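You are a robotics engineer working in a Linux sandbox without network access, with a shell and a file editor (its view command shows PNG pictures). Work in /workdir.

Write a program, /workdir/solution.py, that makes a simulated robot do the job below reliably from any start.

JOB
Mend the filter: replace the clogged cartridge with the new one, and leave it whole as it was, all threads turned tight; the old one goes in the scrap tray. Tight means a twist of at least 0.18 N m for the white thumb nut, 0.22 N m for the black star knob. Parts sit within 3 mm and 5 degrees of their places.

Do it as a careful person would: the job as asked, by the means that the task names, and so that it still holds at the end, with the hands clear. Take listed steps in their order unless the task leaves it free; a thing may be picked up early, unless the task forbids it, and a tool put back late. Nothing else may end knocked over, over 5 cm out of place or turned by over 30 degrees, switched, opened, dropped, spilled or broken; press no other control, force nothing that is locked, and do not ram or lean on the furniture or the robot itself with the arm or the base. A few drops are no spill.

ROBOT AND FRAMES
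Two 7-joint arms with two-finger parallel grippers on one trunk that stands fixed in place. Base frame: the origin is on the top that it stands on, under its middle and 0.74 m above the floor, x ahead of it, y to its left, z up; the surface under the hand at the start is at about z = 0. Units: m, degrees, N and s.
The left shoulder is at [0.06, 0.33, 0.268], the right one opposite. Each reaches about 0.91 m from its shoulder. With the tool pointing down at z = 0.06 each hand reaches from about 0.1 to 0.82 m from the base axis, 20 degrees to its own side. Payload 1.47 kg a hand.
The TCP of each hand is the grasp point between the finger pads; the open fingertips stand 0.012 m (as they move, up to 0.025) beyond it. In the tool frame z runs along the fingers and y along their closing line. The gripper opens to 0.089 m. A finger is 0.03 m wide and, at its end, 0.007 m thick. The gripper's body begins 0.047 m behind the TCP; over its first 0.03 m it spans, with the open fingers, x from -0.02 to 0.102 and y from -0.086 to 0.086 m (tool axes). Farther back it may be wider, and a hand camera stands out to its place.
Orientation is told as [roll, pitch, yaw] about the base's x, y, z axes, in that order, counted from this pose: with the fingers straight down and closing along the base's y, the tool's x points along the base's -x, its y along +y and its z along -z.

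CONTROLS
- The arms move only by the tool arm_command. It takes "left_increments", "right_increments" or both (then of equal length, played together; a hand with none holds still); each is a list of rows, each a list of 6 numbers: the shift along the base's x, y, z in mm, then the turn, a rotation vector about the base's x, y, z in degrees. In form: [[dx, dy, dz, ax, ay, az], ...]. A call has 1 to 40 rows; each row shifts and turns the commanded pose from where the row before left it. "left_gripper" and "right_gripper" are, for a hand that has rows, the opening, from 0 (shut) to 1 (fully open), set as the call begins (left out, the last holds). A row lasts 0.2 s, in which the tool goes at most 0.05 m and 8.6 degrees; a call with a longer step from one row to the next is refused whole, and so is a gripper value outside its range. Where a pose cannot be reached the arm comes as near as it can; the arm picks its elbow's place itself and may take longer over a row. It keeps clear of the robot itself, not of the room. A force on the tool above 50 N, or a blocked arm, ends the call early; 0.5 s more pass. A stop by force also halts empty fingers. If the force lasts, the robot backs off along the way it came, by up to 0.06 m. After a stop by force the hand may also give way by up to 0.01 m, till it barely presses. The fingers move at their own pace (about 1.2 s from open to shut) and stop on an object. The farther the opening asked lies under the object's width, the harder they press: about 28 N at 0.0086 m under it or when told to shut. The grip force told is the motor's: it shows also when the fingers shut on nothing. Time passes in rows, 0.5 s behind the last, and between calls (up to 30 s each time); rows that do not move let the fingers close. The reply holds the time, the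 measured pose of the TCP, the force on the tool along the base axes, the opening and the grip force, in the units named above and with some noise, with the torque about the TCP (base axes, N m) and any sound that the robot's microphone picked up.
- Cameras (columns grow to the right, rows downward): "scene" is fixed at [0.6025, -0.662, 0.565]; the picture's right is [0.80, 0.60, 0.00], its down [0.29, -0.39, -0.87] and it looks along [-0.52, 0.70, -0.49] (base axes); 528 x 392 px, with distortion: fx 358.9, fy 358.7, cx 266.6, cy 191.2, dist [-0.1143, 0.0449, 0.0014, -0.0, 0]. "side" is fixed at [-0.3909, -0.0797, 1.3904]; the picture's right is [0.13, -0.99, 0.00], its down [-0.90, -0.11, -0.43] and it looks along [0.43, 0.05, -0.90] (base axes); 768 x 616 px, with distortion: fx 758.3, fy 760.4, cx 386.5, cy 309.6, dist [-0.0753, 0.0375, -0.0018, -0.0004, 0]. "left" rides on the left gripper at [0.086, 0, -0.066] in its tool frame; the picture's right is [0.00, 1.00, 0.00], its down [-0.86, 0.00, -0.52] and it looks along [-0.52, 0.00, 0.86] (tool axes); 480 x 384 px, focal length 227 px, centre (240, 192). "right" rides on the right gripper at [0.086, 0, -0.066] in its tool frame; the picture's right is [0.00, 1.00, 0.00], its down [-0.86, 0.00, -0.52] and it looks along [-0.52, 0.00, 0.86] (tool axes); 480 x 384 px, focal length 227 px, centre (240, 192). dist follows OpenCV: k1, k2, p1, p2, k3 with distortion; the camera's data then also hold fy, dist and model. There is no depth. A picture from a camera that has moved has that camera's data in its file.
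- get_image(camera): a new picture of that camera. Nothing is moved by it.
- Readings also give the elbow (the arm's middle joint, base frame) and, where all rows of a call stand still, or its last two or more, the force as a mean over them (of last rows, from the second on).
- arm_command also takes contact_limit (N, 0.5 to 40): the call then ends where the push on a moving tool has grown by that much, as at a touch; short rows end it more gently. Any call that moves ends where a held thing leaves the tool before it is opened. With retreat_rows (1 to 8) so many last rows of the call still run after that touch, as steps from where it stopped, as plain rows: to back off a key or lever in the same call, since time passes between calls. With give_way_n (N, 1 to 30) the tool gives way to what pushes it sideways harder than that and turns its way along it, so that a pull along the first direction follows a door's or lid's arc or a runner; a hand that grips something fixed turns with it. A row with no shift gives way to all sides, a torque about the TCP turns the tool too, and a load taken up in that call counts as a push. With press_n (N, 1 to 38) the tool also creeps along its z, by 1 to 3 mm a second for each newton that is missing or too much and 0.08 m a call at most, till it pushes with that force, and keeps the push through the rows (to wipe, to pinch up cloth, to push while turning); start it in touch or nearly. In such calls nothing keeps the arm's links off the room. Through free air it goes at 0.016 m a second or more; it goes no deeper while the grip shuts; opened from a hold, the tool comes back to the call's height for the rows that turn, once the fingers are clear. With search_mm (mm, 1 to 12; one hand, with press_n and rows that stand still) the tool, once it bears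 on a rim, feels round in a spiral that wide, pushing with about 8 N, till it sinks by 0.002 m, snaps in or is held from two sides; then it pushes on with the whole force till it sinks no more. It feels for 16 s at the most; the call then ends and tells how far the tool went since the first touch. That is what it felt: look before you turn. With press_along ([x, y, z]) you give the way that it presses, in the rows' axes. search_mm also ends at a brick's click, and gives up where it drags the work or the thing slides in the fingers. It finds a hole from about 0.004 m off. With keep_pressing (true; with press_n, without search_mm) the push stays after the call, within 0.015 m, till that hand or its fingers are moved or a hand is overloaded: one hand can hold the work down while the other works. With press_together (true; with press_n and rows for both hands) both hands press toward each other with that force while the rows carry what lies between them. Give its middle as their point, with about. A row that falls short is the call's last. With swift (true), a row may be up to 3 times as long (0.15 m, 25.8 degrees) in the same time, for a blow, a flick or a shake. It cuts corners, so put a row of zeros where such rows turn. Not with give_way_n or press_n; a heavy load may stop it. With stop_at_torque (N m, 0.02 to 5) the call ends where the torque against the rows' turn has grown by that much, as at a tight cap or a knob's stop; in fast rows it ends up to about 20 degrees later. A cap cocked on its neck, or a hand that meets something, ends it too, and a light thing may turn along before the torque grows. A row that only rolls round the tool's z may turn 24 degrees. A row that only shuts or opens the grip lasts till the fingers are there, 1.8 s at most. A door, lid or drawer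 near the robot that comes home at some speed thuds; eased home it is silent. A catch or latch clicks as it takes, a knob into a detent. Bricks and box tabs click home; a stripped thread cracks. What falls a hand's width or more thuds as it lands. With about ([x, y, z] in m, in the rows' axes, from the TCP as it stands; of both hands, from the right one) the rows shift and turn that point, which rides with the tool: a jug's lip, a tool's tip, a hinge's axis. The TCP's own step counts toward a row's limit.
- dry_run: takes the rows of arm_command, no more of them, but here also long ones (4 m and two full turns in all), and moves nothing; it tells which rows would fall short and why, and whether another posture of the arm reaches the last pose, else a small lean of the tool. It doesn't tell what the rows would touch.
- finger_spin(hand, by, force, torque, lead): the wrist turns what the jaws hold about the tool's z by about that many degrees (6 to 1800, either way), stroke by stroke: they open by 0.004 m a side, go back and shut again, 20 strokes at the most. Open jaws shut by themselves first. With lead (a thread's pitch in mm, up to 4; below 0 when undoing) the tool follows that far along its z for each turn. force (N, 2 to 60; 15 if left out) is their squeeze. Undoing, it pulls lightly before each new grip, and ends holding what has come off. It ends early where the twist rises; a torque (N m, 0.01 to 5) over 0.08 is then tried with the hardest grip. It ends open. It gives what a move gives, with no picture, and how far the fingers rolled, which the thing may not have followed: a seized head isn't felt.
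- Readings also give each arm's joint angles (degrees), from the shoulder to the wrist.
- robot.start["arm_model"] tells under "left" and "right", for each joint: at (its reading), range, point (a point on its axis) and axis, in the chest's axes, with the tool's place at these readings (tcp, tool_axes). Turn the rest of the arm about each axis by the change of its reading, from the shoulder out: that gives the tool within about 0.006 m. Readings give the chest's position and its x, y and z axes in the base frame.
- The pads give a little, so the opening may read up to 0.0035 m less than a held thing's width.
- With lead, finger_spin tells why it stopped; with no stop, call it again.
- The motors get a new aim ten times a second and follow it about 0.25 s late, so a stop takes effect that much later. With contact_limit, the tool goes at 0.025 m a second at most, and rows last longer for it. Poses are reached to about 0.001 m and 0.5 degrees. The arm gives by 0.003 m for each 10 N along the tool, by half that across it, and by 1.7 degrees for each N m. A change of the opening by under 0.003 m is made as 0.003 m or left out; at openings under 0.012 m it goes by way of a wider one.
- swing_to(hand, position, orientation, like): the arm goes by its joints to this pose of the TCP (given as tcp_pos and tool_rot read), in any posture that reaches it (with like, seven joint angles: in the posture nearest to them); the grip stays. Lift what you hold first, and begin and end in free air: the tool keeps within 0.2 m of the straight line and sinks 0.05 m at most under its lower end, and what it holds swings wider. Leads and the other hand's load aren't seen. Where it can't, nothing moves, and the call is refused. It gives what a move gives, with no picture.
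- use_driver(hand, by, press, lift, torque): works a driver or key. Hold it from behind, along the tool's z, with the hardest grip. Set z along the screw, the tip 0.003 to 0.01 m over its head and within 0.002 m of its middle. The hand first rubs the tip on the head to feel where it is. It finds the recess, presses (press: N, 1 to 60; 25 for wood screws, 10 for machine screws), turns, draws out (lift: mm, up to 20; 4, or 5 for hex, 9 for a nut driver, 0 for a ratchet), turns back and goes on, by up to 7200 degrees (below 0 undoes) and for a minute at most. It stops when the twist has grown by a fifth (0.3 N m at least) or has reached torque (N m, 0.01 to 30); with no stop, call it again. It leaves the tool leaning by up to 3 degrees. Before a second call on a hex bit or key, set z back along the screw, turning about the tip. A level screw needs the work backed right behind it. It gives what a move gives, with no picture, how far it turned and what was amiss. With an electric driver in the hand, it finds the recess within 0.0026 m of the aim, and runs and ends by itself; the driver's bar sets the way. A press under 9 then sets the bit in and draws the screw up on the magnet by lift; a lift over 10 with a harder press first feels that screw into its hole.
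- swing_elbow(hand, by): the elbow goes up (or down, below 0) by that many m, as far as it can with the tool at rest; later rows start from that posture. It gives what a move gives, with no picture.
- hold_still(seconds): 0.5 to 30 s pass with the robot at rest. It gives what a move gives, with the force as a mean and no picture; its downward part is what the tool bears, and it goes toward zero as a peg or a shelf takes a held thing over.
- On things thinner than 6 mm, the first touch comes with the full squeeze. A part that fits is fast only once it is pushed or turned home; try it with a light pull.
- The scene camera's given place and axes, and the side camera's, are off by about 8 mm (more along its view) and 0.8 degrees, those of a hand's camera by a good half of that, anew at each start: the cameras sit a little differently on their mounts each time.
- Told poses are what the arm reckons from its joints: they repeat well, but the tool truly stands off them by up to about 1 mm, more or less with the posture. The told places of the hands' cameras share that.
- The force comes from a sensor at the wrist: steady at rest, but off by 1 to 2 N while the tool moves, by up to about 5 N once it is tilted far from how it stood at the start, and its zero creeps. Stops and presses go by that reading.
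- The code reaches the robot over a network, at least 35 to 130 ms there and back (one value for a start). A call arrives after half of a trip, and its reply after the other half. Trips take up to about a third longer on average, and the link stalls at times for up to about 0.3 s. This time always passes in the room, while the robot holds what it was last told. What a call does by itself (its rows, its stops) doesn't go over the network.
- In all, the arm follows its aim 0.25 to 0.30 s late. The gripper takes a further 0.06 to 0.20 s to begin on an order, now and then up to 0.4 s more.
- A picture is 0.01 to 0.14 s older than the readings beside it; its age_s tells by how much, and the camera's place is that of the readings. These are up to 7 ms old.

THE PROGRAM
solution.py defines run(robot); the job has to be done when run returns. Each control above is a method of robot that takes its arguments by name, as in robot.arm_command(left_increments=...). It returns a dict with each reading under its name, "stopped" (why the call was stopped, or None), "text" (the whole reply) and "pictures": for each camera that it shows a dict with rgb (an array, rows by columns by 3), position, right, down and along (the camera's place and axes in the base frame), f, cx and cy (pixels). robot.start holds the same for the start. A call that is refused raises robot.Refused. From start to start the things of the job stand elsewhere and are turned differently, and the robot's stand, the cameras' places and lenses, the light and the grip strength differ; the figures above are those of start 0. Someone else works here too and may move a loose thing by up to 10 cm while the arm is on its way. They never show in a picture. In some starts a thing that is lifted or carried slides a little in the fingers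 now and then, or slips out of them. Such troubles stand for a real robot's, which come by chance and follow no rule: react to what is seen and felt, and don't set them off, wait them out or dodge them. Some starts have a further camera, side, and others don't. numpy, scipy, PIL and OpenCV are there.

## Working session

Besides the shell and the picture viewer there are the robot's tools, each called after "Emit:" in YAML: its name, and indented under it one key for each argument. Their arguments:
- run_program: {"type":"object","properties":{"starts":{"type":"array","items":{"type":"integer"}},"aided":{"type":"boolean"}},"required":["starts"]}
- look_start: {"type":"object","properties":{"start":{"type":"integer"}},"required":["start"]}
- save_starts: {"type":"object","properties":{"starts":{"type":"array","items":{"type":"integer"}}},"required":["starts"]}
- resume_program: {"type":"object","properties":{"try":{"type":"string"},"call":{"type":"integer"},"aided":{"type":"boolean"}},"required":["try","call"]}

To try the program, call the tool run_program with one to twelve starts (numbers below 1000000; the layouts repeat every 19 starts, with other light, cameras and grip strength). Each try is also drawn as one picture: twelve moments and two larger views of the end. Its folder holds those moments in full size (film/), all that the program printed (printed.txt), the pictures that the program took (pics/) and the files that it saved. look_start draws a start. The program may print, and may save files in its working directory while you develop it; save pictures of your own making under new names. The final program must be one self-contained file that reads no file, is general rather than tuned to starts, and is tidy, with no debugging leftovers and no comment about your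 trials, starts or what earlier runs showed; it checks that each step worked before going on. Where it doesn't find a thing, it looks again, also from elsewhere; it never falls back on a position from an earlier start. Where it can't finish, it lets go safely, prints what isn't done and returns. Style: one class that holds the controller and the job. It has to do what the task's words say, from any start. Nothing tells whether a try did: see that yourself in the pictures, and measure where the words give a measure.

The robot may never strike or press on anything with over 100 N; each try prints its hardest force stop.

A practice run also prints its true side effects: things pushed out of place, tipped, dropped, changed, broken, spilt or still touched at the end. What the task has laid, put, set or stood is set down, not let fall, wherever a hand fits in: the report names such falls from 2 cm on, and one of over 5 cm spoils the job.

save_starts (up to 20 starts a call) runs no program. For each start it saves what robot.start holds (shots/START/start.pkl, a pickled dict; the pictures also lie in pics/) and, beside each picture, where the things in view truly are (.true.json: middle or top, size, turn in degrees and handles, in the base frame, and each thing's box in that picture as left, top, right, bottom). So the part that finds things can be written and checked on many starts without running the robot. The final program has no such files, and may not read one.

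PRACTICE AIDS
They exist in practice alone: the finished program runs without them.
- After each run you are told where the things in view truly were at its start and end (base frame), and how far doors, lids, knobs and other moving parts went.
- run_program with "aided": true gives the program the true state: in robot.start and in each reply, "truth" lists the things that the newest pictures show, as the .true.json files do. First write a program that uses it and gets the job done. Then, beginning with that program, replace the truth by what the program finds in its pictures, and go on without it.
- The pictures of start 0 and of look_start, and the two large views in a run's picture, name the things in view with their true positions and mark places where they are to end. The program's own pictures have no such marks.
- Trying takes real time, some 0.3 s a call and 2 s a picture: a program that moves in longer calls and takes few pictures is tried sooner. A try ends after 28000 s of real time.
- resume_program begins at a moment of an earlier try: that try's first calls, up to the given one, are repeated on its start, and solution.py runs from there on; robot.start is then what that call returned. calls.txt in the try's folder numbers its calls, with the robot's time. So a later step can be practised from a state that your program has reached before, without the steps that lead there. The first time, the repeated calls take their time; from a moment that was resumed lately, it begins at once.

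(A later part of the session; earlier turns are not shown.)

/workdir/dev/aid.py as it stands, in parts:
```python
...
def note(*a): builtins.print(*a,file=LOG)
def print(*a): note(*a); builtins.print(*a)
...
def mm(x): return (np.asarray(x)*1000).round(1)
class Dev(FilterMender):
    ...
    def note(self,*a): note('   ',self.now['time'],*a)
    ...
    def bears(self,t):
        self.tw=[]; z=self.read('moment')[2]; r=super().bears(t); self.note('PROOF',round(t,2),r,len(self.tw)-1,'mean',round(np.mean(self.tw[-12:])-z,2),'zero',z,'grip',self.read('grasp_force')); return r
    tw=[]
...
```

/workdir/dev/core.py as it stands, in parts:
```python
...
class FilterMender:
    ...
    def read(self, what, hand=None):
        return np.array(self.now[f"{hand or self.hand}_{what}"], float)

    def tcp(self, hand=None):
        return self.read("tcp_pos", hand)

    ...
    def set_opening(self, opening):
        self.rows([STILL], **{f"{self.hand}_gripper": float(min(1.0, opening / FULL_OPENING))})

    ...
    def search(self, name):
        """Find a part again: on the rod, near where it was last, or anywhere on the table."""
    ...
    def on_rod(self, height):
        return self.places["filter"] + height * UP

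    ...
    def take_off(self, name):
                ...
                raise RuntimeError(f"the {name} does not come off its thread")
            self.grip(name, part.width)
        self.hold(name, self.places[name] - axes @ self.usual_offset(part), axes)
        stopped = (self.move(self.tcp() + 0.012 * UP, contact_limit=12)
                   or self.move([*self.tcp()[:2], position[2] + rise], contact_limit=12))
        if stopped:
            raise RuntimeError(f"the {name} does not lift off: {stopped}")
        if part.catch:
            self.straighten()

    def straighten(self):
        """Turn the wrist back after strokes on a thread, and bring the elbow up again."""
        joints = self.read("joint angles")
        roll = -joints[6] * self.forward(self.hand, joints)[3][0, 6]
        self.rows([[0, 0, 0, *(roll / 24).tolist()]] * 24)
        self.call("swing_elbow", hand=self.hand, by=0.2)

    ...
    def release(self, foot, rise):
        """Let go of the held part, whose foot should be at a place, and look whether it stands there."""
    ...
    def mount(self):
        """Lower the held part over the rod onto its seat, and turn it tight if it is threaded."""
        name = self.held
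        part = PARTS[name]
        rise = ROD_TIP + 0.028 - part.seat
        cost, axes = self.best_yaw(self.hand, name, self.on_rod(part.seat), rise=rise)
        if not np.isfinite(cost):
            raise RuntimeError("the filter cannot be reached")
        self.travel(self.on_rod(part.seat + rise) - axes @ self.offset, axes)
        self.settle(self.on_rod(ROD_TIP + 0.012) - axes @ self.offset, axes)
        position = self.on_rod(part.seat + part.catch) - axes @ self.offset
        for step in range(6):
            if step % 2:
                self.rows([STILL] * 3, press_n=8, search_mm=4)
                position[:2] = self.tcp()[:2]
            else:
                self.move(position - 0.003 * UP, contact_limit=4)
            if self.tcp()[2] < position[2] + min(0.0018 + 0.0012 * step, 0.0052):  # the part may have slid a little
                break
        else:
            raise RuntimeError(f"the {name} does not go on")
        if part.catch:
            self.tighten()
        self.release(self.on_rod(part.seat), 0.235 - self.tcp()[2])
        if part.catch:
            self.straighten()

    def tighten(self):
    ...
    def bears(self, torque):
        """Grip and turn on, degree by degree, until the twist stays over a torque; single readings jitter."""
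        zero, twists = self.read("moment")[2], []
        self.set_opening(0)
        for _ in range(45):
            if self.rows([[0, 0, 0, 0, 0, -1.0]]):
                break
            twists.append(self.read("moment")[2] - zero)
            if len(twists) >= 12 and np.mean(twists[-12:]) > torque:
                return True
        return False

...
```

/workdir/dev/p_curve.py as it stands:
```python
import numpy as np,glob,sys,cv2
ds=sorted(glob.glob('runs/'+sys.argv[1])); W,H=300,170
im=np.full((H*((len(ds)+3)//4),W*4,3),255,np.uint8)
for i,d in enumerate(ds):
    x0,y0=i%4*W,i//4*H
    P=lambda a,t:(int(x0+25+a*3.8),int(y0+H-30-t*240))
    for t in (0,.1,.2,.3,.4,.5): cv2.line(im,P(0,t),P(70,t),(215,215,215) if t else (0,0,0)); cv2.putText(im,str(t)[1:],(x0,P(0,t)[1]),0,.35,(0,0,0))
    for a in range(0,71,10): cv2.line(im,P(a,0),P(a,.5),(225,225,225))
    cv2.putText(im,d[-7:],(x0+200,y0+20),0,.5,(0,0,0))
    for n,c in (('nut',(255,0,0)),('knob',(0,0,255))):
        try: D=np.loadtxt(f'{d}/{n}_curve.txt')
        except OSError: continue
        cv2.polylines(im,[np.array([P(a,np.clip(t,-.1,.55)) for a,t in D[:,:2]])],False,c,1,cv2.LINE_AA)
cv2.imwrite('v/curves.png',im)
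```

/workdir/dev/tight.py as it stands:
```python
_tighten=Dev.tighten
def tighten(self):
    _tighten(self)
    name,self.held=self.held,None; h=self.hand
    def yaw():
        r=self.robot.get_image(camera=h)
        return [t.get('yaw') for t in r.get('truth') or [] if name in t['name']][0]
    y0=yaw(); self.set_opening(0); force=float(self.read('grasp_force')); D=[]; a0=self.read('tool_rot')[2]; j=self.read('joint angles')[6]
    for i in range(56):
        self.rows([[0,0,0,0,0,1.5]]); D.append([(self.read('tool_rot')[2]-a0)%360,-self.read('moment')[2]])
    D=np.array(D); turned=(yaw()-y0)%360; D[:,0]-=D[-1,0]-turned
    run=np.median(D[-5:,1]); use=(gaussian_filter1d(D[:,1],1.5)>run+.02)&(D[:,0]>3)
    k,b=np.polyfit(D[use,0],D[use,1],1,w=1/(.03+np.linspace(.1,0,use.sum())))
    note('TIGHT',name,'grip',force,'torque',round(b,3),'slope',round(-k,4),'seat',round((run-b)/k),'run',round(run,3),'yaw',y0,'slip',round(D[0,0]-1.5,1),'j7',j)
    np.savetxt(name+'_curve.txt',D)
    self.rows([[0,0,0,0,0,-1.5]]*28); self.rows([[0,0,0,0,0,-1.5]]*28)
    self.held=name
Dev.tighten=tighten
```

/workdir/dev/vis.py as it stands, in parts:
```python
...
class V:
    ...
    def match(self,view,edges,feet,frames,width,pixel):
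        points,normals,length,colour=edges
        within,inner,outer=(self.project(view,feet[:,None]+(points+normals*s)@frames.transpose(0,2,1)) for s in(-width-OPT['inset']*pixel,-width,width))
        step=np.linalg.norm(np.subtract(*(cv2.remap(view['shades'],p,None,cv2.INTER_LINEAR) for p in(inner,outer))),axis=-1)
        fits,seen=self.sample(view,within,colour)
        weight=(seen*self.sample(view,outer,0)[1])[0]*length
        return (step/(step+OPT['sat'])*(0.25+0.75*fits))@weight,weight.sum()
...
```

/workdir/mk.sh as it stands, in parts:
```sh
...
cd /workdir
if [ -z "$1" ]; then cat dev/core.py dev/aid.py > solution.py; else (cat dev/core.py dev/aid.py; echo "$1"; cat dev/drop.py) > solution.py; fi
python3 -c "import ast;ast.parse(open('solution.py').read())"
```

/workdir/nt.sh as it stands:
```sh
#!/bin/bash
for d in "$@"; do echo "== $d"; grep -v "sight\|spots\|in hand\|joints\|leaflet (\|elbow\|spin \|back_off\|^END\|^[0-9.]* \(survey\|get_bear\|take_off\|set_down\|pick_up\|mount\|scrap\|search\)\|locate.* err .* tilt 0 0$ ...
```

```bash
cd /workdir && grep -h "TIGHT\|PROOF" runs/049_*/notes.txt | sed 's/ \+/ /g'; W=175 ./nt.sh runs/049_* | grep -v "STOPPED stopped in row 3\|TIGHT\|SEARCHED\|LONG PLAN\|PROOF" | sed 's/stopped in row 3 (.* hand): it sank.*//; s/ \+/ /g' | cut -c1-150; python3 dev/p_curve.py '049_*'
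```

```text
 846.3 PROOF 0.25 True 12 mean 0.37 zero 0.0 grip 25.1
TIGHT nut grip 24.9 torque 0.31 slope 0.0081 seat 38 run 0.0 yaw 75.0 slip -9.2 j7 25.6
 1162.8 PROOF 0.31 True 12 mean 0.46 zero 0.01 grip 25.0
TIGHT knob grip 24.6 torque 0.359 slope 0.0064 seat 52 run 0.03 yaw 54.0 slip -8.6 j7 4.7
 917.4 PROOF 0.25 True 24 mean 0.26 zero 0.03 grip 26.7
TIGHT nut grip 26.9 torque 0.236 slope 0.0072 seat 33 run 0.0 yaw 42.0 slip -3.7 j7 161.3
 1272.2 PROOF 0.31 True 12 mean 0.55 zero 0.01 grip 26.7
TIGHT knob grip 26.6 torque 0.39 slope 0.0081 seat 46 run 0.02 yaw 82.0 slip -6.4 j7 45.3
 833.7 PROOF 0.25 True 12 mean 0.4 zero 0.01 grip 28.0
TIGHT nut grip 27.7 torque 0.324 slope 0.0075 seat 40 run 0.02 yaw 31.0 slip -6.4 j7 -14.3
 1150.3 PROOF 0.31 True 12 mean 0.53 zero 0.0 grip 27.1
TIGHT knob grip 27.0 torque 0.453 slope 0.0078 seat 56 run 0.02 yaw 47.0 slip -7.5 j7 -1.5
 829.1 PROOF 0.25 True 12 mean 0.37 zero -0.01 grip 26.0
TIGHT nut grip 25.7 torque 0.329 slope 0.0078 seat 38 run 0.03 yaw 67.0 slip -7.0 j7 11.6
 1137.2 PROOF 0.31 True 24 mean 0.33 zero -0.01 grip 26.3
TIGHT knob grip 25.8 torque 0.474 slope 0.0174 seat 26 run 0.03 yaw 56.0 slip -4.2 j7 -143.8
 840.0 PROOF 0.25 True 12 mean 0.41 zero 0.01 grip 27.7
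TIGHT nut grip 28.2 torque 0.326 slope 0.0078 seat 39 run 0.02 yaw 72.0 slip -6.4 j7 -33.8
 1234.4 PROOF 0.31 True 12 mean 0.6 zero 0.01 grip 27.7
TIGHT knob grip 27.5 torque 0.435 slope 0.0079 seat 54 run 0.01 yaw 45.0 slip -8.2 j7 -4.5
 878.2 PROOF 0.25 True 12 mean 0.38 zero -0.01 grip 28.1
TIGHT nut grip 27.7 torque 0.379 slope 0.0104 seat 34 run 0.03 yaw -108.0 slip -13.3 j7 -39.8
 1193.2 PROOF 0.31 True 12 mean 0.57 zero -0.01 grip 27.0
TIGHT knob grip 26.5 torque 0.32 slope 0.005 seat 52 run 0.06 yaw 53.0 slip -6.4 j7 3.0
 910.4 PROOF 0.25 True 12 mean 0.36 zero 0.0 grip 28.8
TIGHT nut grip 27.9 torque 0.34 slope 0.009 seat 36 run 0.02 yaw 3.0 slip -6.3 j7 22.1
 1225.7 PROOF 0.31 True 12 mean 0.46 zero -0.05 grip 27.1
TIGHT knob grip 26.5 torque 0.295 slope 0.0045 seat 48 run 0.08 yaw -41.0 slip -4.5 j7 39.0
 883.9 PROOF 0.25 True 12 mean 0.38 zero 0.0 grip 25.9
TIGHT nut grip 26.1 torque 0.425 slope 0.0128 seat 31 run 0.03 yaw 104.0 slip -5.5 j7 37.9
 1207.5 PROOF 0.31 True 12 mean 0.55 zero 0.0 grip 25.6
TIGHT knob grip 25.9 torque 0.399 slope 0.0066 seat 56 run 0.03 yaw -136.0 slip -10.6 j7 1.4
== runs/049_start69
== runs/049_start79
 532.8 CALL FAILED arm_command the nut slipped out of the fingers [ 0.2888 -0.138 0.2188] thud
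TROUBLE set_down the nut slipped out of the fingers
 563.2 examine nut [ 0.2699 -0.1202 0.012 ] [249.96 0.45] [ 0.269 -0.1245 0.0026] [0. 0. 1.] tilt 0 [[0.268, -0.125, 0.012], 6]
 563.2 FOUND nut [ 0.269 -0.1245 0.0026] [0. 0. 1.] err [1. 0.5 0.6] tilt 0 6
 581.8 locate nut [0.42] err [0.7 1.3 0.6] tilt 0 6
 586.8 locate nut [0.42, 0.43] err [0.9 1.4 0.6] tilt 0 6
 594.8 SLID before nut [0.8 0.6 0.8] 6
 604.4 SLID after nut [ 0.8 -0.9 0.1] 7
== runs/049_start83
 654.7 SLID after nut [-0.9 -0.2 -3.6] 0
== runs/049_start84
 899.0 swing off [ 24. -2. 0. 124. 0. 58. 4.] [ 21.8 -2.1 2.7 124.1 0.1 58. 4.4] 0.002026888078261383
== runs/049_start90
 919.0 swing off [ 27. -3. 0. 115. 0. 68. 7.] [ 26. -3. 1.4 115. 0.1 67.9 7.2] 0.0020670685012678194
 926.4 MOVED clear filter bell [0.47, 0.12, 0.057] [0.547, 0.069, 0.057] 0 tcp [0.4704 0.1197 0.1605]
 926.4 locate bell [0.08] [0.547, 0.069, 0.057] 0
TROUBLE pick_up the bell is not where it should be
 957.3 examine bell [0.5478 0.0685 0.103 ] [354.8 0.49] [0.5463 0.0688 0.001 ] [-0. 0. 1.] tilt 0 [[0.547, 0.069, 0.057], 0]
 957.3 FOUND bell [0.5463 0.0688 0.001 ] [-0. 0. 1.] err [-0.7 -0.2 0.5] tilt 0 0
== runs/049_start91
== runs/049_start92
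 624.5 swing off [ 38. 5. -0. 71. -3. 120. -48.] [ 28.2 5. 10.1 70.7 -4.2 120.7 -47. ] 0.0021578072207116563
== runs/049_start99
 582.7 SLID before nut [-0.5 0.1 -3.5] 1
 962.1 swing off [ 37. 5. 0. 115. -0. 59. -3.] [ 36.2 5.3 0.9 115.4 -0.1 59.3 -2.8] 0.0021746550206140714
```

View /workdir/v/curves.png

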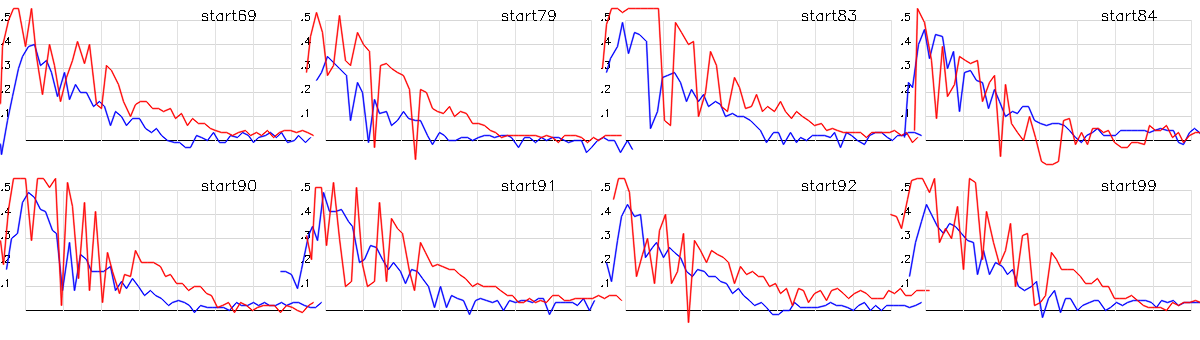

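```bash
cd /workdir && grep -n finger_spin runs/049_start84/calls.txt | tail -3; awk '$1>960 && $1<1200' runs/049_start84/moves.txt | awk 'NR<16 || NR%8==0' | cut -c1-70; echo; grep finger_spin runs/049_start79/calls.txt | tr '\n' ' '; echo; awk '$1>700 && $1<920' runs/049_start79/moves.txt | tail -32 | head -10; cat runs/049_start84/knob_curve.txt | awk '{printf "%.0f:%.2f ",$1,$2}'
```

```text
309:309 1026.6 s finger_spin
310:310 1091.0 s finger_spin
311:311 1116.9 s finger_spin
1026.6 0 129.6 -41.5 -59.3 142.0 -38.2 68.3 -175.4
1091.0 0 129.8 -42.1 -59.8 142.5 -39.0 67.7 -175.6
1116.9 0 114.5 -30.0 -48.3 143.8 -25.4 60.3 -123.6
1118.2 0 114.5 -30.0 -48.2 143.8 -25.4 60.3 -123.6
1119.0 0 114.5 -30.1 -48.3 143.9 -25.6 60.3 -124.0
1119.8 0 114.7 -30.2 -48.4 143.9 -25.7 60.3 -124.9
1120.7 0 114.8 -30.3 -48.4 144.0 -26.0 60.3 -125.6
1121.5 0 114.9 -30.5 -48.5 144.0 -26.1 60.3 -126.6
1122.2 0 115.0 -30.5 -48.5 144.0 -26.3 60.4 -127.2
1123.0 0 115.1 -30.7 -48.6 144.1 -26.6 60.4 -128.1
1123.8 0 115.4 -30.7 -48.8 144.0 -26.6 60.5 -128.8
1124.5 0 115.6 -30.8 -49.1 143.9 -26.5 60.6 -130.0
1125.3 0 115.7 -30.9 -49.1 143.9 -26.8 60.7 -130.8
1126.1 0 115.8 -31.0 -49.1 144.0 -27.0 60.7 -131.5
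1127.0 0 116.2 -31.0 -49.4 143.8 -27.0 60.9 -132.8
1127.8 0 116.2 -31.1 -49.4 144.0 -27.2 60.8 -133.4
1134.2 0 118.1 -32.4 -51.1 143.8 -28.7 61.4 -140.1
1141.2 0 118.2 -32.2 -51.3 143.6 -28.3 61.5 -141.5
1147.6 0 116.1 -31.2 -49.6 143.8 -26.9 60.8 -130.5
1153.8 0 113.2 -29.6 -47.0 144.1 -24.9 59.9 -119.9
1160.0 0 110.4 -28.2 -44.6 144.1 -22.9 59.2 -109.4
1166.4 0 108.7 -27.5 -43.2 144.2 -21.6 58.8 -98.6
1172.8 0 105.8 -26.4 -40.8 144.3 -19.7 58.2 -88.0
1179.1 0 103.2 -25.4 -38.4 144.3 -17.9 57.8 -77.7
1197.8 0 118.5 -32.8 -51.5 143.7 -28.9 61.7 -144.9

39 148.0 s finger_spin 40 213.1 s finger_spin 41 259.7 s finger_spin 82 408.5 s finger_spin 83 470.7 s finger_spin 84 516.8 s finger_spin 224 808.0 s finger_spin 225 870.2 s finger_spin 226 896.0 s finger_spin 371 1161.5 s finger_spin 372 1225.9 s finger_spin 373 1260.9 s finger_spin 
738.3 1 46.3 -24.8 14.3 144.2 7.2 60.3 -4.1
742.2 1 45.8 -17.5 16.1 151.2 7.1 45.9 -3.5
808.0 1 0.4 -32.5 61.0 149.3 35.7 53.8 175.3
870.2 1 1.0 -31.3 60.0 149.6 35.8 53.1 175.3
896.0 1 9.0 -26.2 52.8 150.6 28.8 49.5 140.6
897.5 1 9.0 -26.2 52.8 150.6 28.8 49.4 140.7
898.3 1 8.9 -26.2 52.9 150.6 28.9 49.4 141.1
899.1 1 8.8 -26.4 53.1 150.6 29.1 49.4 142.0
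900.0 1 8.6 -26.6 53.3 150.6 29.3 49.4 143.0
900.8 1 8.5 -26.7 53.5 150.6 29.4 49.4 143.7
-3:0.04 -2:0.55 -0:0.49 2:0.33 3:0.09 5:0.39 6:0.18 8:0.23 9:0.35 11:0.33 12:0.32 14:0.33 15:0.16 17:0.24 18:0.27 20:-0.07 21:0.23 23:0.07 24:0.03 26:-0.00 27:0.10 29:0.01 31:-0.09 32:-0.11 34:-0.11 35:-0.09 36:0.08 38:0.09 40:-0.02 41:0.03 43:-0.02 44:0.05 46:0.05 47:0.03 48:0.04 50:-0.01 52:-0.03 53:-0.03 54:-0.01 56:-0.01 58:-0.02 59:0.06 61:0.04 62:0.04 64:0.06 65:0.01 67:0.03 68:-0.01 70:0.02 71:0.03 72:0.03 74:0.03 76:0.05 77:-0.02 78:0.02 80:0.04 
```

```bash
cd /workdir && python3 - <<'E'
p='dev/core.py'; s=open(p).read()
s=s.replace('''        self.release(self.on_rod(part.seat), 0.235 - self.tcp()[2])
        if part.catch:
            self.straighten()
''','''        self.release(self.on_rod(part.seat), 0.235 - self.tcp()[2])
''')
s=s.replace('''        zero, twists = self.read("moment")[2], []
        self.set_opening(0)
''','''        self.straighten()
        zero, twists = self.read("moment")[2], []
        self.set_opening(0)
''')
open(p,'w').write(s)
p='dev/aid.py'; s=open(p).read()
s=s.replace("self.tw=[]; z=self.read('moment')[2]; r=super().bears(t); self.note('PROOF',round(t,2),r,len(self.tw)-1,","self.tw=[]; z=self.read('moment')[2]; j=self.read('joint angles')[6]; p=self.tcp(); o=self.read('opening'); r=super().bears(t); self.note('PROOF',round(t,2),r,len(self.tw)-2,'j7',j,o,mm(self.tcp()-p),self.read('contact_force'),")
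open(p,'w').write(s)
E
cat dev/core.py dev/aid.py dev/tight.py > solution.py && python3 -c "import ast;ast.parse(open('solution.py').read())"
```

```text
(no output)
```

Emit:
run_program:
  starts: [79,84,93,94,95,96,97,104]
  aided: true

```text
start 79: the program ran to its end; ended at 1214 s after 397 calls; force stops 0; side effects: none; picture: runs/050_start79/film.png
truly, at the start (base frame, m): cartridge middle [0.182, -0.316, 0.03], turned 140.0 degrees; clear filter bell middle [0.22, -0.03, 0.091], turned -90.0 degrees; white thumb nut middle [0.22, -0.03, 0.104], turned -90.0 degrees; black star knob middle [0.22, -0.03, 0.161], turned -90.0 degrees; clogged cartridge middle [0.22, -0.03, 0.064], turned -90.0 degrees; filter scrap top [0.24, 0.305, 0.004], turned -90.0 degrees; leaflet middle [0.462, -0.34, 0.133], turned -108.0 degrees
truly, at the end (base frame, m): cartridge middle [0.22, -0.03, 0.064], turned -165.0 degrees; clear filter bell middle [0.22, -0.031, 0.091], turned -40.0 degrees; white thumb nut middle [0.22, -0.03, 0.104], turned 114.0 degrees; black star knob middle [0.22, -0.03, 0.161], turned 85.0 degrees; clogged cartridge middle [0.245, 0.309, 0.034], turned -29.0 degrees; filter scrap top [0.24, 0.305, 0.004], turned -90.0 degrees

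start 84: the program ran to its end; ended at 1215 s after 406 calls; force stops 0; side effects: none; picture: runs/050_start84/film.png
truly, at the start (base frame, m): cartridge middle [0.265, -0.12, 0.03], turned -121.0 degrees; clear filter bell middle [0.22, 0.02, 0.091], turned -90.0 degrees; white thumb nut middle [0.22, 0.02, 0.104], turned -90.0 degrees; black star knob middle [0.22, 0.02, 0.161], turned -90.0 degrees; clogged cartridge middle [0.22, 0.02, 0.064], turned -90.0 degrees; filter scrap top [0.24, 0.355, 0.004], turned -90.0 degrees; leaflet middle [0.493, -0.199, 0.133], turned -104.0 degrees; scrap tray middle [0.24, 0.355, 0.015], turned -90.0 degrees
truly, at the end (base frame, m): cartridge middle [0.22, 0.02, 0.064], turned -121.0 degrees; clear filter bell middle [0.22, 0.021, 0.091], turned -87.0 degrees; white thumb nut middle [0.22, 0.02, 0.104], turned 61.0 degrees; black star knob middle [0.22, 0.02, 0.161], turned 46.0 degrees; clogged cartridge middle [0.242, 0.35, 0.034], turned -53.0 degrees; filter scrap top [0.24, 0.355, 0.004], turned -90.0 degrees

start 93: the program ran to its end; ended at 1445 s after 535 calls; force stops 0; side effects: none; picture: runs/050_start93/film.png
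truly, at the start (base frame, m): cartridge middle [0.138, -0.198, 0.03], turned -174.0 degrees; clear filter bell middle [0.22, 0.02, 0.091], turned -90.0 degrees; white thumb nut middle [0.22, 0.02, 0.104], turned -90.0 degrees; black star knob middle [0.22, 0.02, 0.161], turned -90.0 degrees; clogged cartridge middle [0.22, 0.02, 0.064], turned -90.0 degrees; filter scrap top [0.24, 0.355, 0.004], turned -90.0 degrees; leaflet middle [0.436, -0.232, 0.133], turned -103.0 degrees
truly, at the end (base frame, m): cartridge middle [0.22, 0.02, 0.064], turned -164.0 degrees; clear filter bell middle [0.22, 0.021, 0.091], turned -33.0 degrees; white thumb nut middle [0.22, 0.02, 0.104], turned -158.0 degrees; black star knob middle [0.345, 0.17, 0.014], turned 120.0 degrees; clogged cartridge middle [0.243, 0.352, 0.034], turned -20.0 degrees; filter scrap top [0.24, 0.355, 0.004], turned -90.0 degrees
Stopped: the bell could not be brought to the filter: it does not stay there. Not done: bell to the filter, knob to the filter

start 94: the program ran to its end; ended at 1230 s after 384 calls; force stops 0; side effects: none; picture: runs/050_start94/film.png
truly, at the start (base frame, m): cartridge middle [0.137, -0.179, 0.03], turned 76.0 degrees; clear filter bell middle [0.22, -0.03, 0.091], turned -90.0 degrees; white thumb nut middle [0.22, -0.03, 0.104], turned -90.0 degrees; black star knob middle [0.22, -0.03, 0.161], turned -90.0 degrees; clogged cartridge middle [0.22, -0.03, 0.064], turned -90.0 degrees; filter scrap top [0.24, 0.305, 0.004], turned -90.0 degrees; leaflet middle [0.426, -0.335, 0.133], turned -91.0 degrees
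truly, at the end (base frame, m): cartridge middle [0.22, -0.031, 0.064], turned -34.0 degrees; clear filter bell middle [0.219, -0.03, 0.091], turned -89.0 degrees; white thumb nut middle [0.22, -0.03, 0.104], turned 74.0 degrees; black star knob middle [0.22, -0.03, 0.161], turned 64.0 degrees; clogged cartridge middle [0.246, 0.304, 0.034], turned -29.0 degrees; filter scrap top [0.24, 0.305, 0.004], turned -90.0 degrees

start 95: the program ran to its end; ended at 1295 s after 418 calls; force stops 0; side effects: none; picture: runs/050_start95/film.png
truly, at the start (base frame, m): cartridge middle [0.094, -0.097, 0.03], turned -177.0 degrees; clear filter bell middle [0.22, -0.03, 0.091], turned -90.0 degrees; white thumb nut middle [0.22, -0.03, 0.104], turned -90.0 degrees; black star knob middle [0.22, -0.03, 0.161], turned -90.0 degrees; clogged cartridge middle [0.22, -0.03, 0.064], turned -90.0 degrees; filter scrap top [0.24, 0.305, 0.004], turned -90.0 degrees; leaflet middle [0.468, -0.165, 0.133], turned -90.0 degrees; scrap tray middle [0.24, 0.305, 0.015], turned -90.0 degrees
truly, at the end (base frame, m): cartridge middle [0.22, -0.03, 0.064], turned 123.0 degrees; clear filter bell middle [0.22, -0.03, 0.091], turned -86.0 degrees; white thumb nut middle [0.22, -0.03, 0.104], turned 61.0 degrees; black star knob middle [0.22, -0.03, 0.161], turned 37.0 degrees; clogged cartridge middle [0.249, 0.307, 0.034], turned -30.0 degrees; filter scrap top [0.24, 0.305, 0.004], turned -90.0 degrees

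start 96: the program ran to its end; ended at 1294 s after 428 calls; force stops 0; side effects: none; picture: runs/050_start96/film.png
truly, at the start (base frame, m): cartridge middle [0.256, -0.177, 0.03], turned 70.0 degrees; clear filter bell middle [0.22, -0.03, 0.091], turned -90.0 degrees; white thumb nut middle [0.22, -0.03, 0.104], turned -90.0 degrees; black star knob middle [0.22, -0.03, 0.161], turned -90.0 degrees; clogged cartridge middle [0.22, -0.03, 0.064], turned -90.0 degrees; filter scrap top [0.24, 0.305, 0.004], turned -90.0 degrees; leaflet middle [0.481, -0.262, 0.133], turned -86.0 degrees; scrap tray middle [0.24, 0.305, 0.015], turned -90.0 degrees
truly, at the end (base frame, m): cartridge middle [0.22, -0.03, 0.064], turned 37.0 degrees; clear filter bell middle [0.22, -0.031, 0.091], turned -17.0 degrees; white thumb nut middle [0.22, -0.03, 0.104], turned 68.0 degrees; black star knob middle [0.22, -0.03, 0.161], turned 86.0 degrees; clogged cartridge middle [0.24, 0.309, 0.034], turned -70.0 degrees; filter scrap top [0.24, 0.305, 0.004], turned -90.0 degrees

start 97: the program ran to its end; ended at 1259 s after 394 calls; force stops 0; side effects: none; picture: runs/050_start97/film.png
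truly, at the start (base frame, m): cartridge middle [0.238, -0.319, 0.03], turned 156.0 degrees; clear filter bell middle [0.22, -0.03, 0.091], turned -90.0 degrees; white thumb nut middle [0.22, -0.03, 0.104], turned -90.0 degrees; black star knob middle [0.22, -0.03, 0.161], turned -90.0 degrees; clogged cartridge middle [0.22, -0.03, 0.064], turned -90.0 degrees; filter scrap top [0.24, 0.305, 0.004], turned -90.0 degrees; leaflet middle [0.47, -0.115, 0.133], turned -94.0 degrees
truly, at the end (base frame, m): cartridge middle [0.22, -0.03, 0.064], turned 56.0 degrees; clear filter bell middle [0.22, -0.031, 0.091], turned -89.0 degrees; white thumb nut middle [0.22, -0.03, 0.104], turned -106.0 degrees; black star knob middle [0.22, -0.03, 0.161], turned 64.0 degrees; clogged cartridge middle [0.246, 0.311, 0.034], turned -20.0 degrees; filter scrap top [0.24, 0.305, 0.004], turned -90.0 degrees

start 104: the program ran to its end; ended at 1278 s after 398 calls; force stops 0; side effects: none; picture: runs/050_start104/film.png
truly, at the start (base frame, m): cartridge middle [0.336, -0.159, 0.03], turned 90.0 degrees; clear filter bell middle [0.247, -0.078, 0.091], turned -45.0 degrees; white thumb nut middle [0.247, -0.078, 0.104], turned -45.0 degrees; black star knob middle [0.247, -0.078, 0.161], turned -45.0 degrees; clogged cartridge middle [0.247, -0.078, 0.064], turned -45.0 degrees; filter scrap top [0.025, 0.173, 0.004], turned -45.0 degrees; leaflet middle [0.489, 0.025, 0.133], turned -37.0 degrees
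truly, at the end (base frame, m): cartridge middle [0.248, -0.078, 0.064], turned 20.0 degrees; clear filter bell middle [0.247, -0.078, 0.091], turned -45.0 degrees; white thumb nut middle [0.247, -0.078, 0.104], turned 105.0 degrees; black star knob middle [0.247, -0.078, 0.161], turned -42.0 degrees; clogged cartridge middle [0.015, 0.177, 0.034], turned -124.0 degrees; filter scrap top [0.025, 0.173, 0.004], turned -45.0 degrees
```

```bash
cd /workdir && grep -h "TIGHT\|PROOF" runs/050_*/notes.txt | sed 's/ \+/ /g' | cut -c1-130; python3 dev/p_curve.py '050_*'; awk '/TIGHT nut/{f=1} f' runs/050_start93/notes.txt | grep -v "joints\|elbow\|spots" | sed 's/ \+/ /g' | cut -c1-170 | head -90
```

```text
 898.2 PROOF 0.25 True 12 j7 117.1 0.0412 [ 0.3 0.3 -0.1] [-0.9 0.4 -0.8] mean 0.35 zero 0.01 grip 27.8
TIGHT nut grip 27.9 torque 0.288 slope 0.0075 seat 36 run 0.02 yaw 104.0 slip -12.5 j7 21.9
 1210.4 PROOF 0.31 True 12 j7 18.6 0.0568 [0. 0.2 0. ] [-2. -0.6 0.1] mean 0.41 zero 0.0 grip 27.7
TIGHT knob grip 28.5 torque 0.347 slope 0.0075 seat 41 run 0.04 yaw -42.0 slip -3.0 j7 12.1
 839.0 PROOF 0.25 True 12 j7 116.2 0.0412 [ 0.4 -0.2 0.2] [0.6 0.7 0.4] mean 0.34 zero 0.03 grip 26.8
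TIGHT nut grip 26.4 torque 0.242 slope 0.0071 seat 34 run 0.0 yaw 115.0 slip -11.5 j7 19.8
 1146.6 PROOF 0.31 True 12 j7 32.7 0.0556 [-0.2 -0.6 -0.3] [-0.1 -0.3 1.2] mean 0.41 zero 0.02 grip 27.1
TIGHT knob grip 27.3 torque 0.255 slope 0.0047 seat 50 run 0.02 yaw 86.0 slip -5.5 j7 13.0
 845.8 PROOF 0.25 True 23 j7 42.9 0.0411 [-0.5 -0.8 0.2] [-2. -3.5 -0.1] mean 0.26 zero -0.01 grip 25.4
TIGHT nut grip 25.6 torque 0.317 slope 0.0083 seat 33 run 0.04 yaw 61.0 slip -4.6 j7 -19.2
 1151.8 PROOF 0.31 True 12 j7 18.8 0.0567 [ 0.1 -0.1 -0.3] [-0.1 -0.2 -0.5] mean 0.48 zero -0.01 grip 25.8
TIGHT knob grip 26.0 torque 0.28 slope 0.0043 seat 53 run 0.05 yaw 47.0 slip -8.5 j7 -9.1
 856.7 PROOF 0.25 True 17 j7 136.7 0.0418 [-0.2 0.5 0.1] [-0.4 -0.8 1. ] mean 0.26 zero 0.02 grip 27.5
TIGHT nut grip 28.2 torque 0.246 slope 0.0071 seat 35 run 0.0 yaw -158.0 slip -4.5 j7 22.2
 845.2 PROOF 0.25 True 12 j7 36.4 0.0413 [ 0.1 0.4 -0.2] [-0.8 -0.8 -0.1] mean 0.32 zero -0.01 grip 28.4
TIGHT nut grip 27.5 torque 0.202 slope 0.0037 seat 54 run 0.0 yaw 77.0 slip -16.2 j7 -11.0
 1162.8 PROOF 0.31 True 12 j7 15.1 0.0548 [0. 0.2 0. ] [-1.9 1.7 -0.3] mean 0.4 zero 0.0 grip 26.4
TIGHT knob grip 26.1 torque 0.196 slope 0.0029 seat 53 run 0.04 yaw 58.0 slip -1.8 j7 -11.2
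 883.0 PROOF 0.25 True 17 j7 19.4 0.0412 [-0.1 -0.4 0.1] [-3.2 -3.6 0.9] mean 0.26 zero 0.02 grip 28.0
TIGHT nut grip 28.3 torque 0.317 slope 0.0104 seat 29 run 0.01 yaw 61.0 slip -4.4 j7 -16.2
 1226.8 PROOF 0.31 True 12 j7 -4.8 0.0568 [-0.3 0.1 -0.3] [-0.4 -0.4 1.2] mean 0.48 zero 0.02 grip 28.1
TIGHT knob grip 28.2 torque 0.428 slope 0.0084 seat 51 run 0.0 yaw 37.0 slip -7.3 j7 -11.1
 921.3 PROOF 0.25 True 12 j7 21.2 0.041 [-0.1 0. 0.7] [0.5 0. 0.3] mean 0.26 zero 0.0 grip 27.7
TIGHT nut grip 28.4 torque 0.269 slope 0.0075 seat 33 run 0.02 yaw 74.0 slip -19.8 j7 12.2
 1228.2 PROOF 0.31 True 12 j7 27.4 0.0555 [-0.2 -0.1 -0.3] [-0.3 0.2 1.3] mean 0.38 zero 0.0 grip 27.6
TIGHT knob grip 28.1 torque 0.314 slope 0.0059 seat 50 run 0.02 yaw 88.0 slip -5.4 j7 12.3
 874.0 PROOF 0.25 True 12 j7 37.3 0.0411 [0.2 0.3 0.1] [-0.1 3.4 1.3] mean 0.29 zero -0.01 grip 27.7
TIGHT nut grip 28.3 torque 0.264 slope 0.0077 seat 33 run 0.01 yaw -102.0 slip -18.4 j7 -11.1
 1192.2 PROOF 0.31 True 12 j7 18.2 0.0549 [-0.3 -0.3 0.1] [0.2 1.3 0.6] mean 0.38 zero 0.0 grip 28.4
TIGHT knob grip 27.8 torque 0.191 slope 0.0028 seat 53 run 0.04 yaw 61.0 slip -1.6 j7 -11.1
TIGHT nut grip 28.2 torque 0.246 slope 0.0071 seat 35 run 0.0 yaw -158.0 slip -4.5 j7 22.2
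916.9 pick_up right None ('bell',)
 921.9 locate bell [0.32] err [-2. 0.4 -0.5] tilt 0 0
 926.0 locate bell [0.3, 0.32] err [-1.9 0.6 -0.5] tilt 0 0
934.0 mount right bell ()
 934.0 in hand before bell [ 1. -0.1 0.3] 0
 940.3 in hand after bell [0.4 0.4 0.7] 0
 950.2 locate bell [0.39] err [-2.1 -0.9 -4.3] tilt 0 0
950.2 take_off right None ('bell',)
967.8 mount right bell ()
 967.8 in hand before bell [ 2.2 0.1 -1.8] 1
 969.5 in hand after bell [ 1.6 0.2 -2.6] 0
 980.0 locate bell [0.4] err [-1.9 -1.9 -4. ] tilt 0 0
980.0 take_off right None ('bell',)
995.0 mount right bell ()
 995.0 in hand before bell [ 1.6 0.3 -1.8] 0
 996.8 in hand after bell [ 2.6 0.9 -2.2] 1
 1023.8 SEARCHED bell None [0.22 0.0171 0.152 ]
 1027.2 locate bell [0.39] err [-2.7 -2.6 -5.4] tilt 0 0
1027.2 take_off right None ('bell',)
1044.7 mount right bell ()
 1044.7 in hand before bell [ 1.6 0.8 -1.8] 0
 1046.5 in hand after bell [ 1.8 0.1 -2.1] 1
 1058.0 locate bell [0.41] err [-2.4 -1.8 -5.2] tilt 0 0
1058.0 take_off right None ('bell',)
1072.9 mount right bell ()
 1072.9 in hand before bell [ 1.2 0. -2.1] 0
 1074.7 in hand after bell [ 1.1 0.3 -2.2] 0
 1084.9 locate bell [0.39] err [-1.8 -0.9 -4.3] tilt 0 0
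1084.9 take_off right None ('bell',)
1102.5 mount right bell ()
 1102.5 in hand before bell [ 2.2 0.6 -1.9] 0
 1104.3 in hand after bell [ 1.5 0.6 -2.6] 0
 1131.5 SEARCHED bell None [0.2189 0.018 0.1518]
 1135.7 locate bell [0.39] err [-2.2 -1.7 -4.1] tilt 0 0
1135.7 take_off right None ('bell',)
1153.7 mount right bell ()
 1153.7 in hand before bell [ 1.1 0.3 -2.4] 0
 1155.5 in hand after bell [ 1.4 0.3 -2.1] 0
 1167.2 locate bell [0.4] err [-1.7 -1.1 -4.5] tilt 0 0
1167.2 take_off right None ('bell',)
1184.8 mount right bell ()
 1184.8 in hand before bell [ 1.7 -0.1 -2.3] 0
 1186.6 in hand after bell [ 1.5 0.1 -2.5] 0
 1198.2 locate bell [0.4] err [-2. -1.4 -4.1] tilt 0 0
1198.2 take_off right None ('bell',)
1213.2 mount right bell ()
 1213.2 SLID before bell [2.8 3.9 5.2] 4
 1215.0 SLID after bell [3.3 4.1 5.4] 5
 1241.6 SEARCHED bell None [0.2192 0.0172 0.1655]
 1259.8 SEARCHED bell None [0.2195 0.0168 0.1652]
 1277.9 SEARCHED bell None [0.2195 0.0167 0.165 ]
TROUBLE mount the bell does not go on
1277.9 back_off right bell ()
1283.9 search right None ('bell',)
 1288.7 examine rod bell [188.38 0.41] [0.2183 0.019 0.0376] [0.219, 0.016, 0.097] 5
 1288.7 FOUND bell [0.2185 0.0193 0.0376] [0. 0. 1.] err [-0.5 3.3 -2.9] tilt 0 5
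1288.7 take_off right None ('bell',)
1312.7 mount right bell ()
 1312.7 SLID before bell [-1.5 0.3 1.2] 4
 1314.5 SLID after bell [-1.8 0.2 1.1] 4
 1340.5 SEARCHED bell None [0.2187 0.0179 0.1615]
 1346.2 arm_command STOPPED stopped in row 3 (right hand): it sank and bears again, or is held from two sides; the commanded pose is now the measured one [0.2191 0.0174 0
 1346.2 SEARCHED bell stopped in row 3 (right hand): it sank and bears again, or is held from two sides; the commanded pose is now the measured one [0.2191 0.0174 0.1613]
 1358.7 arm_command STOPPED stopped in row 3 (right hand): it sank and bears again, or is held from two sides; the commanded pose is now the measured one [0.2193 0.0169 0
 1358.7 SEARCHED bell stopped in row 3 (right hand): it sank and bears again, or is held from two sides; the commanded pose is now the measured one [0.2193 0.0169 0.1613]
TROUBLE mount the bell does not go on
1358.7 back_off right bell ()
1365.2 set_down right bell (array([0.4685, 0.0943, 0. ]),)
 1365.2 SLID before bell [-4.1 0.4 1.6] 4
 1373.0 SLID after bell [-4.3 0.6 0.3] 7
 1378.6 locate bell [0.35] [0.462, 0.086, 0.057] 0
TROUBLE set_down the bell is not where it should be
1378.6 back_off right None ()
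1378.6 search right None ('bell',)
 1393.5 examine bell [0.4603 0.0841 0.103 ] [259.74 0.42] [ 0.461 0.0847 -0.0018] [0. 0. 1.] tilt 0 [[0.462, 0.086, 0.057], 0]
 1393.5 FOUND bell [ 0.461 0.0847 -0.0018] [0. 0. 1.] err [-1. -1.3 -2.3] tilt 0 0
1393.5 pick_up right None ('bell',)
 1409.8 locate bell [0.34] err [-1.8 -0.5 -2.3] tilt 0 0
 1414.6 locate bell [0.34, 0.35] err [-2.1 -0.6 -2.3] tilt 0 0
1420.8 mount right bell ()
 1420.8 in hand before bell [ 1.7 0.4 -2.4] 0
 1427.4 in hand after bell [ 1.2 0.6 -2. ] 0
 1439.0 arm_command STOPPED stopped in row 3 (right hand): it sank and bears again, or is held from two sides; the commanded pose is now the measured one [0.219 0.0188 0.
 1439.0 SEARCHED bell stopped in row 3 (right hand): it sank and bears again, or is held from two sides; the commanded pose is now the measured one [0.219 0.0188 0.1522]
 1441.7 locate bell [0.4] err [-2.6 -2. -5. ] tilt 0 0
Stopped: the bell could not be brought to the filter: it does not stay there. Not done: bell to the filter, knob to the filter
1441.7 back_off right None ()
END 1445.3 87 [('cartridge', [0.22, 0.02, 0.064], 0), ('clear filter bell', [0.22, 0.021, 0.091], 0), ('white thumb nut', [0.22, 0.02, 0.104], 0), ('black star knob', [0.
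```

View /workdir/v/curves.png

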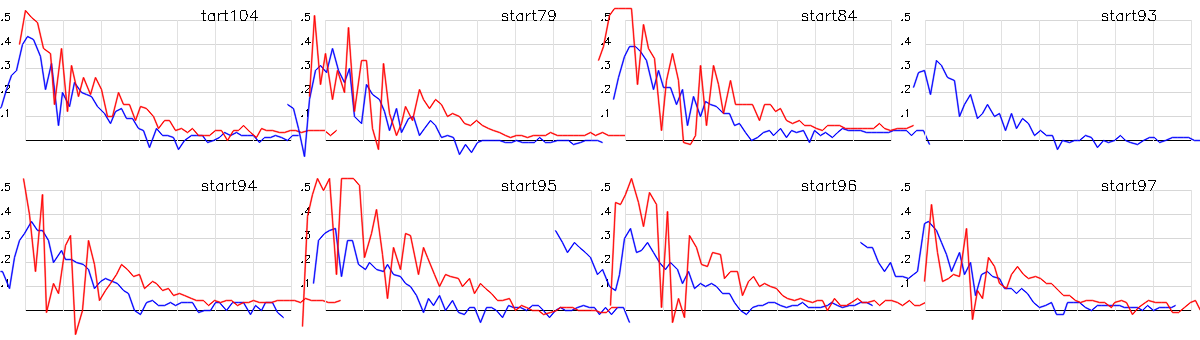

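```bash
cd /workdir && awk '/TIGHT nut/{exit} {print}' runs/050_start93/notes.txt | grep -v "joints\|elbow\|spots\|leaflet\|spin" | sed 's/ \+/ /g' | cut -c1-150 | head -90; python3 - <<'E'
import glob,re,numpy as np
out={}
for d in sorted(glob.glob('/workdir/runs/03[4589]_*')+glob.glob('/workdir/runs/04[69]_*')+glob.glob('/workdir/runs/050_*')):
    step=None; seen=set()
    for l in open(d+'/notes.txt'):
        m=re.match(r'[0-9.]+ (\w+) (left|right) (.*?) \(',l)
        if m: step=m.groups()
        m=re.search(r'locate (.*?) \[(.*?)\] err \[(.*?)\]',l)
        if m and step[0]=='mount' and m[1] not in seen:
            seen.add(m[1]); out.setdefault(m[1],[]).append((d[-11:],step[1],*map(float,m[3].split())))
for k,v in out.items():
    a=np.array([x[2:] for x in v]); print(k,len(a),'mean',a.mean(0).round(1),'std',a.std(0).round(1),'z sorted',np.sort(a[:,2])[[0,1,2,3,-4,-3,-2,-1]])
    print([x for x in v if abs(x[4])>2])
E
```

```text
0.0 survey left None ()
52.0 get_bearings left None ()
 64.0 sight knob True 0.54 [218.2 16.1 0. ] [-0. 0.9 -1.4 -0.8 -0. -0. ]
 64.0 sight filter True 0.31 [217.7 16.8 0. ] [ 0. 2. -3.3 3.7 0.8 0.5]
 64.0 sight knob True 0.54 [219.7 19.4 0. ] [-2.7 2.8 -3.1 2.9 -1. 0.9]
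 64.0 sight filter True 0.3 [219.7 19.3 0. ] [-2.9 2.8 -3.2 3.2 0.4 1.4]
 64.0 sight knob True 0.52 [220. 19.3 0. ] [-3.1 3. -2.8 3.6 0.4 1.7]
 64.0 sight filter False 0.19 [220. 19.3 0. ] [-3.1 3. -2.8 3.6 0.4 1.7]
64.0 take_off left None ('knob',)
 70.2 sight knob True 0.61 [219.9 19.3 0. ] [-3.2 2.6 -3.3 2.3 0.5 1.6]
265.3 set_down left knob (array([0.345 , 0.1694, 0. ]),)
 265.3 in hand before knob [-0.6 -0.2 0.7] 1
 272.1 in hand after knob [-0.7 -0.9 0.5] 0
 277.9 locate knob [0.52] err [-0.4 -0.6 0. ] tilt 0 0
 277.9 sight knob True 0.52 [220.1 19.3 0. ] [-3.3 2.4 -3.6 1.7 0.8 1. ]
277.9 take_off left None ('bell',)
 283.2 sight bell True 0.44 [220.1 19.3 0. ] [-3.3 2.4 -3.8 1.6 0.8 1.2]
298.5 set_down left bell (array([0.4701, 0.0943, 0. ]),)
 298.5 in hand before bell [ 0.2 -0.3 0.2] 0
 305.8 in hand after bell [-0.5 -0.6 0.7] 0
 311.6 locate bell [0.41] err [-0.2 -0.3 -0.5] tilt 0 0
 311.6 sight bell True 0.41 [220. 19.3 0. ] [-3.3 2.4 -3.9 1.6 0.7 1.5]
311.6 take_off left None ('nut',)
 324.0 sight nut True 0.51 [220. 19.4 0. ] [-3.3 2.4 -4.3 2.2 0.7 1. ]
530.3 set_down left nut (array([ 0.295 , -0.1056, 0. ]),)
 530.3 in hand before nut [-0.5 -0.9 1. ] 1
 541.2 in hand after nut [-0.1 0.1 0.4] 1
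 547.0 locate nut [0.42] err [ 0.2 -0.1 -0. ] tilt 0 0
 547.0 sight nut True 0.42 [220. 19.4 0. ] [-3.3 2.5 -4.2 2.3 0.7 0.9]
547.0 take_off left None ('old cartridge',)
 552.0 sight old cartridge True 0.64 [220. 19.4 0. ] [-3.3 2.6 -5.1 2.7 0.5 2.1]
568.8 scrap left old cartridge ()
 568.8 in hand before old cartridge [-0.2 0.3 1.3] 0
 579.5 in hand after old cartridge [-0.7 0. 0.4] 0
579.5 set_down left old cartridge (array([0.2446, 0.3526, 0.004 ]),)
 579.5 in hand before old cartridge [-0.7 0. 0.4] 0
 583.0 in hand after old cartridge [-1.1 0. 1.1] 0
 588.4 locate old cartridge [0.63] err [-0.3 -0.3 -0. ] tilt 0 0
 588.4 sight old cartridge True 0.63 [220.1 19.3 0. ] [-3.5 1.7 -5.8 -0.8 1.6 1.6]
593.9 get_bearings right None ()
 605.7 sight filter True 0.52 [218.4 22.2 0. ] [ 0. 3. -4.9 -2.8 -0. -0. ]
 605.7 sight filter True 0.57 [218.3 19.2 0. ] [ 1.1 5.2 -7.9 -5.2 1.3 0.1]
 605.7 sight filter True 0.55 [218.5 19.3 0. ] [ 1.2 5.3 -9.5 -5.2 1.5 0.3]
605.7 pick_up right None ('new cartridge',)
 611.6 locate new cartridge [0.3] err [-4. -2.1 0. ] tilt 0 0
 615.6 locate new cartridge [0.25, 0.25] err [-3.6 -1.1 0. ] tilt 0 0
624.5 mount right new cartridge ()
 624.5 in hand before new cartridge [ 2. 0.8 -0.6] 0
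 632.9 in hand after new cartridge [ 2. 0.4 -0.4] 0
 649.5 arm_command STOPPED stopped in row 3 (right hand): it sank and bears again, or is held from two sides; the commanded pose is now the measured o
 649.5 SEARCHED new cartridge stopped in row 3 (right hand): it sank and bears again, or is held from two sides; the commanded pose is now the measure
 653.0 locate new cartridge [0.5] err [-3.6 -4.5 -2.9] tilt 0 0
653.0 pick_up right None ('nut',)
 659.0 locate nut [0.4] err [ 0.4 0.1 -0. ] tilt 0 0
 662.9 locate nut [0.38, 0.4] err [ 0.5 -0.1 -0. ] tilt 0 0
670.7 mount right nut ()
 670.7 in hand before nut [-1.1 -1.2 0. ] 0
 678.8 in hand after nut [-0.7 0.7 0.2] 0
 856.7 PROOF 0.25 True 17 j7 136.7 0.0418 [-0.2 0.5 0.1] [-0.4 -0.8 1. ] mean 0.26 zero 0.02 grip 27.5
new cartridge 76 mean [ 0.  -0.6  0.9] std [0.8 0.8 0.8] z sorted [-2.9 -1.5 -1.1 -1.1  2.1  2.3  2.3  2.6]
[('034_start28', 'left', 0.5, -1.1, 2.3), ('034_start32', 'left', 0.5, -1.7, 2.3), ('034_start39', 'left', 0.5, -0.7, 2.1), ('038_start54', 'left', 0.6, -0.9, 2.1), ('038_start70', 'left', 0.2, -1.9, 2.6), ('050_start93', 'right', -3.6, -4.5, -2.9)]
bell 76 mean [ 0.1 -0.2 -0.7] std [0.6 0.9 1.2] z sorted [-4.3 -3.2 -3.1 -3.   1.2  1.2  1.2  1.7]
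[('034_start20', 'left', -0.6, 2.0, -3.0), ('034_start32', 'left', -0.2, 0.3, -2.4), ('035_start41', 'right', -1.1, 0.1, -3.2), ('039_start85', 'right', 0.1, -1.5, -2.2), ('046_start76', 'left', 1.1, 1.4, -3.1), ('049_start79', 'right', 0.5, -0.2, -2.6), ('049_start91', 'left', -0.5, 1.6, -2.1), ('050_start79', 'right', 0.2, -0.2, -2.4), ('050_start93', 'right', -2.1, -0.9, -4.3)]
```

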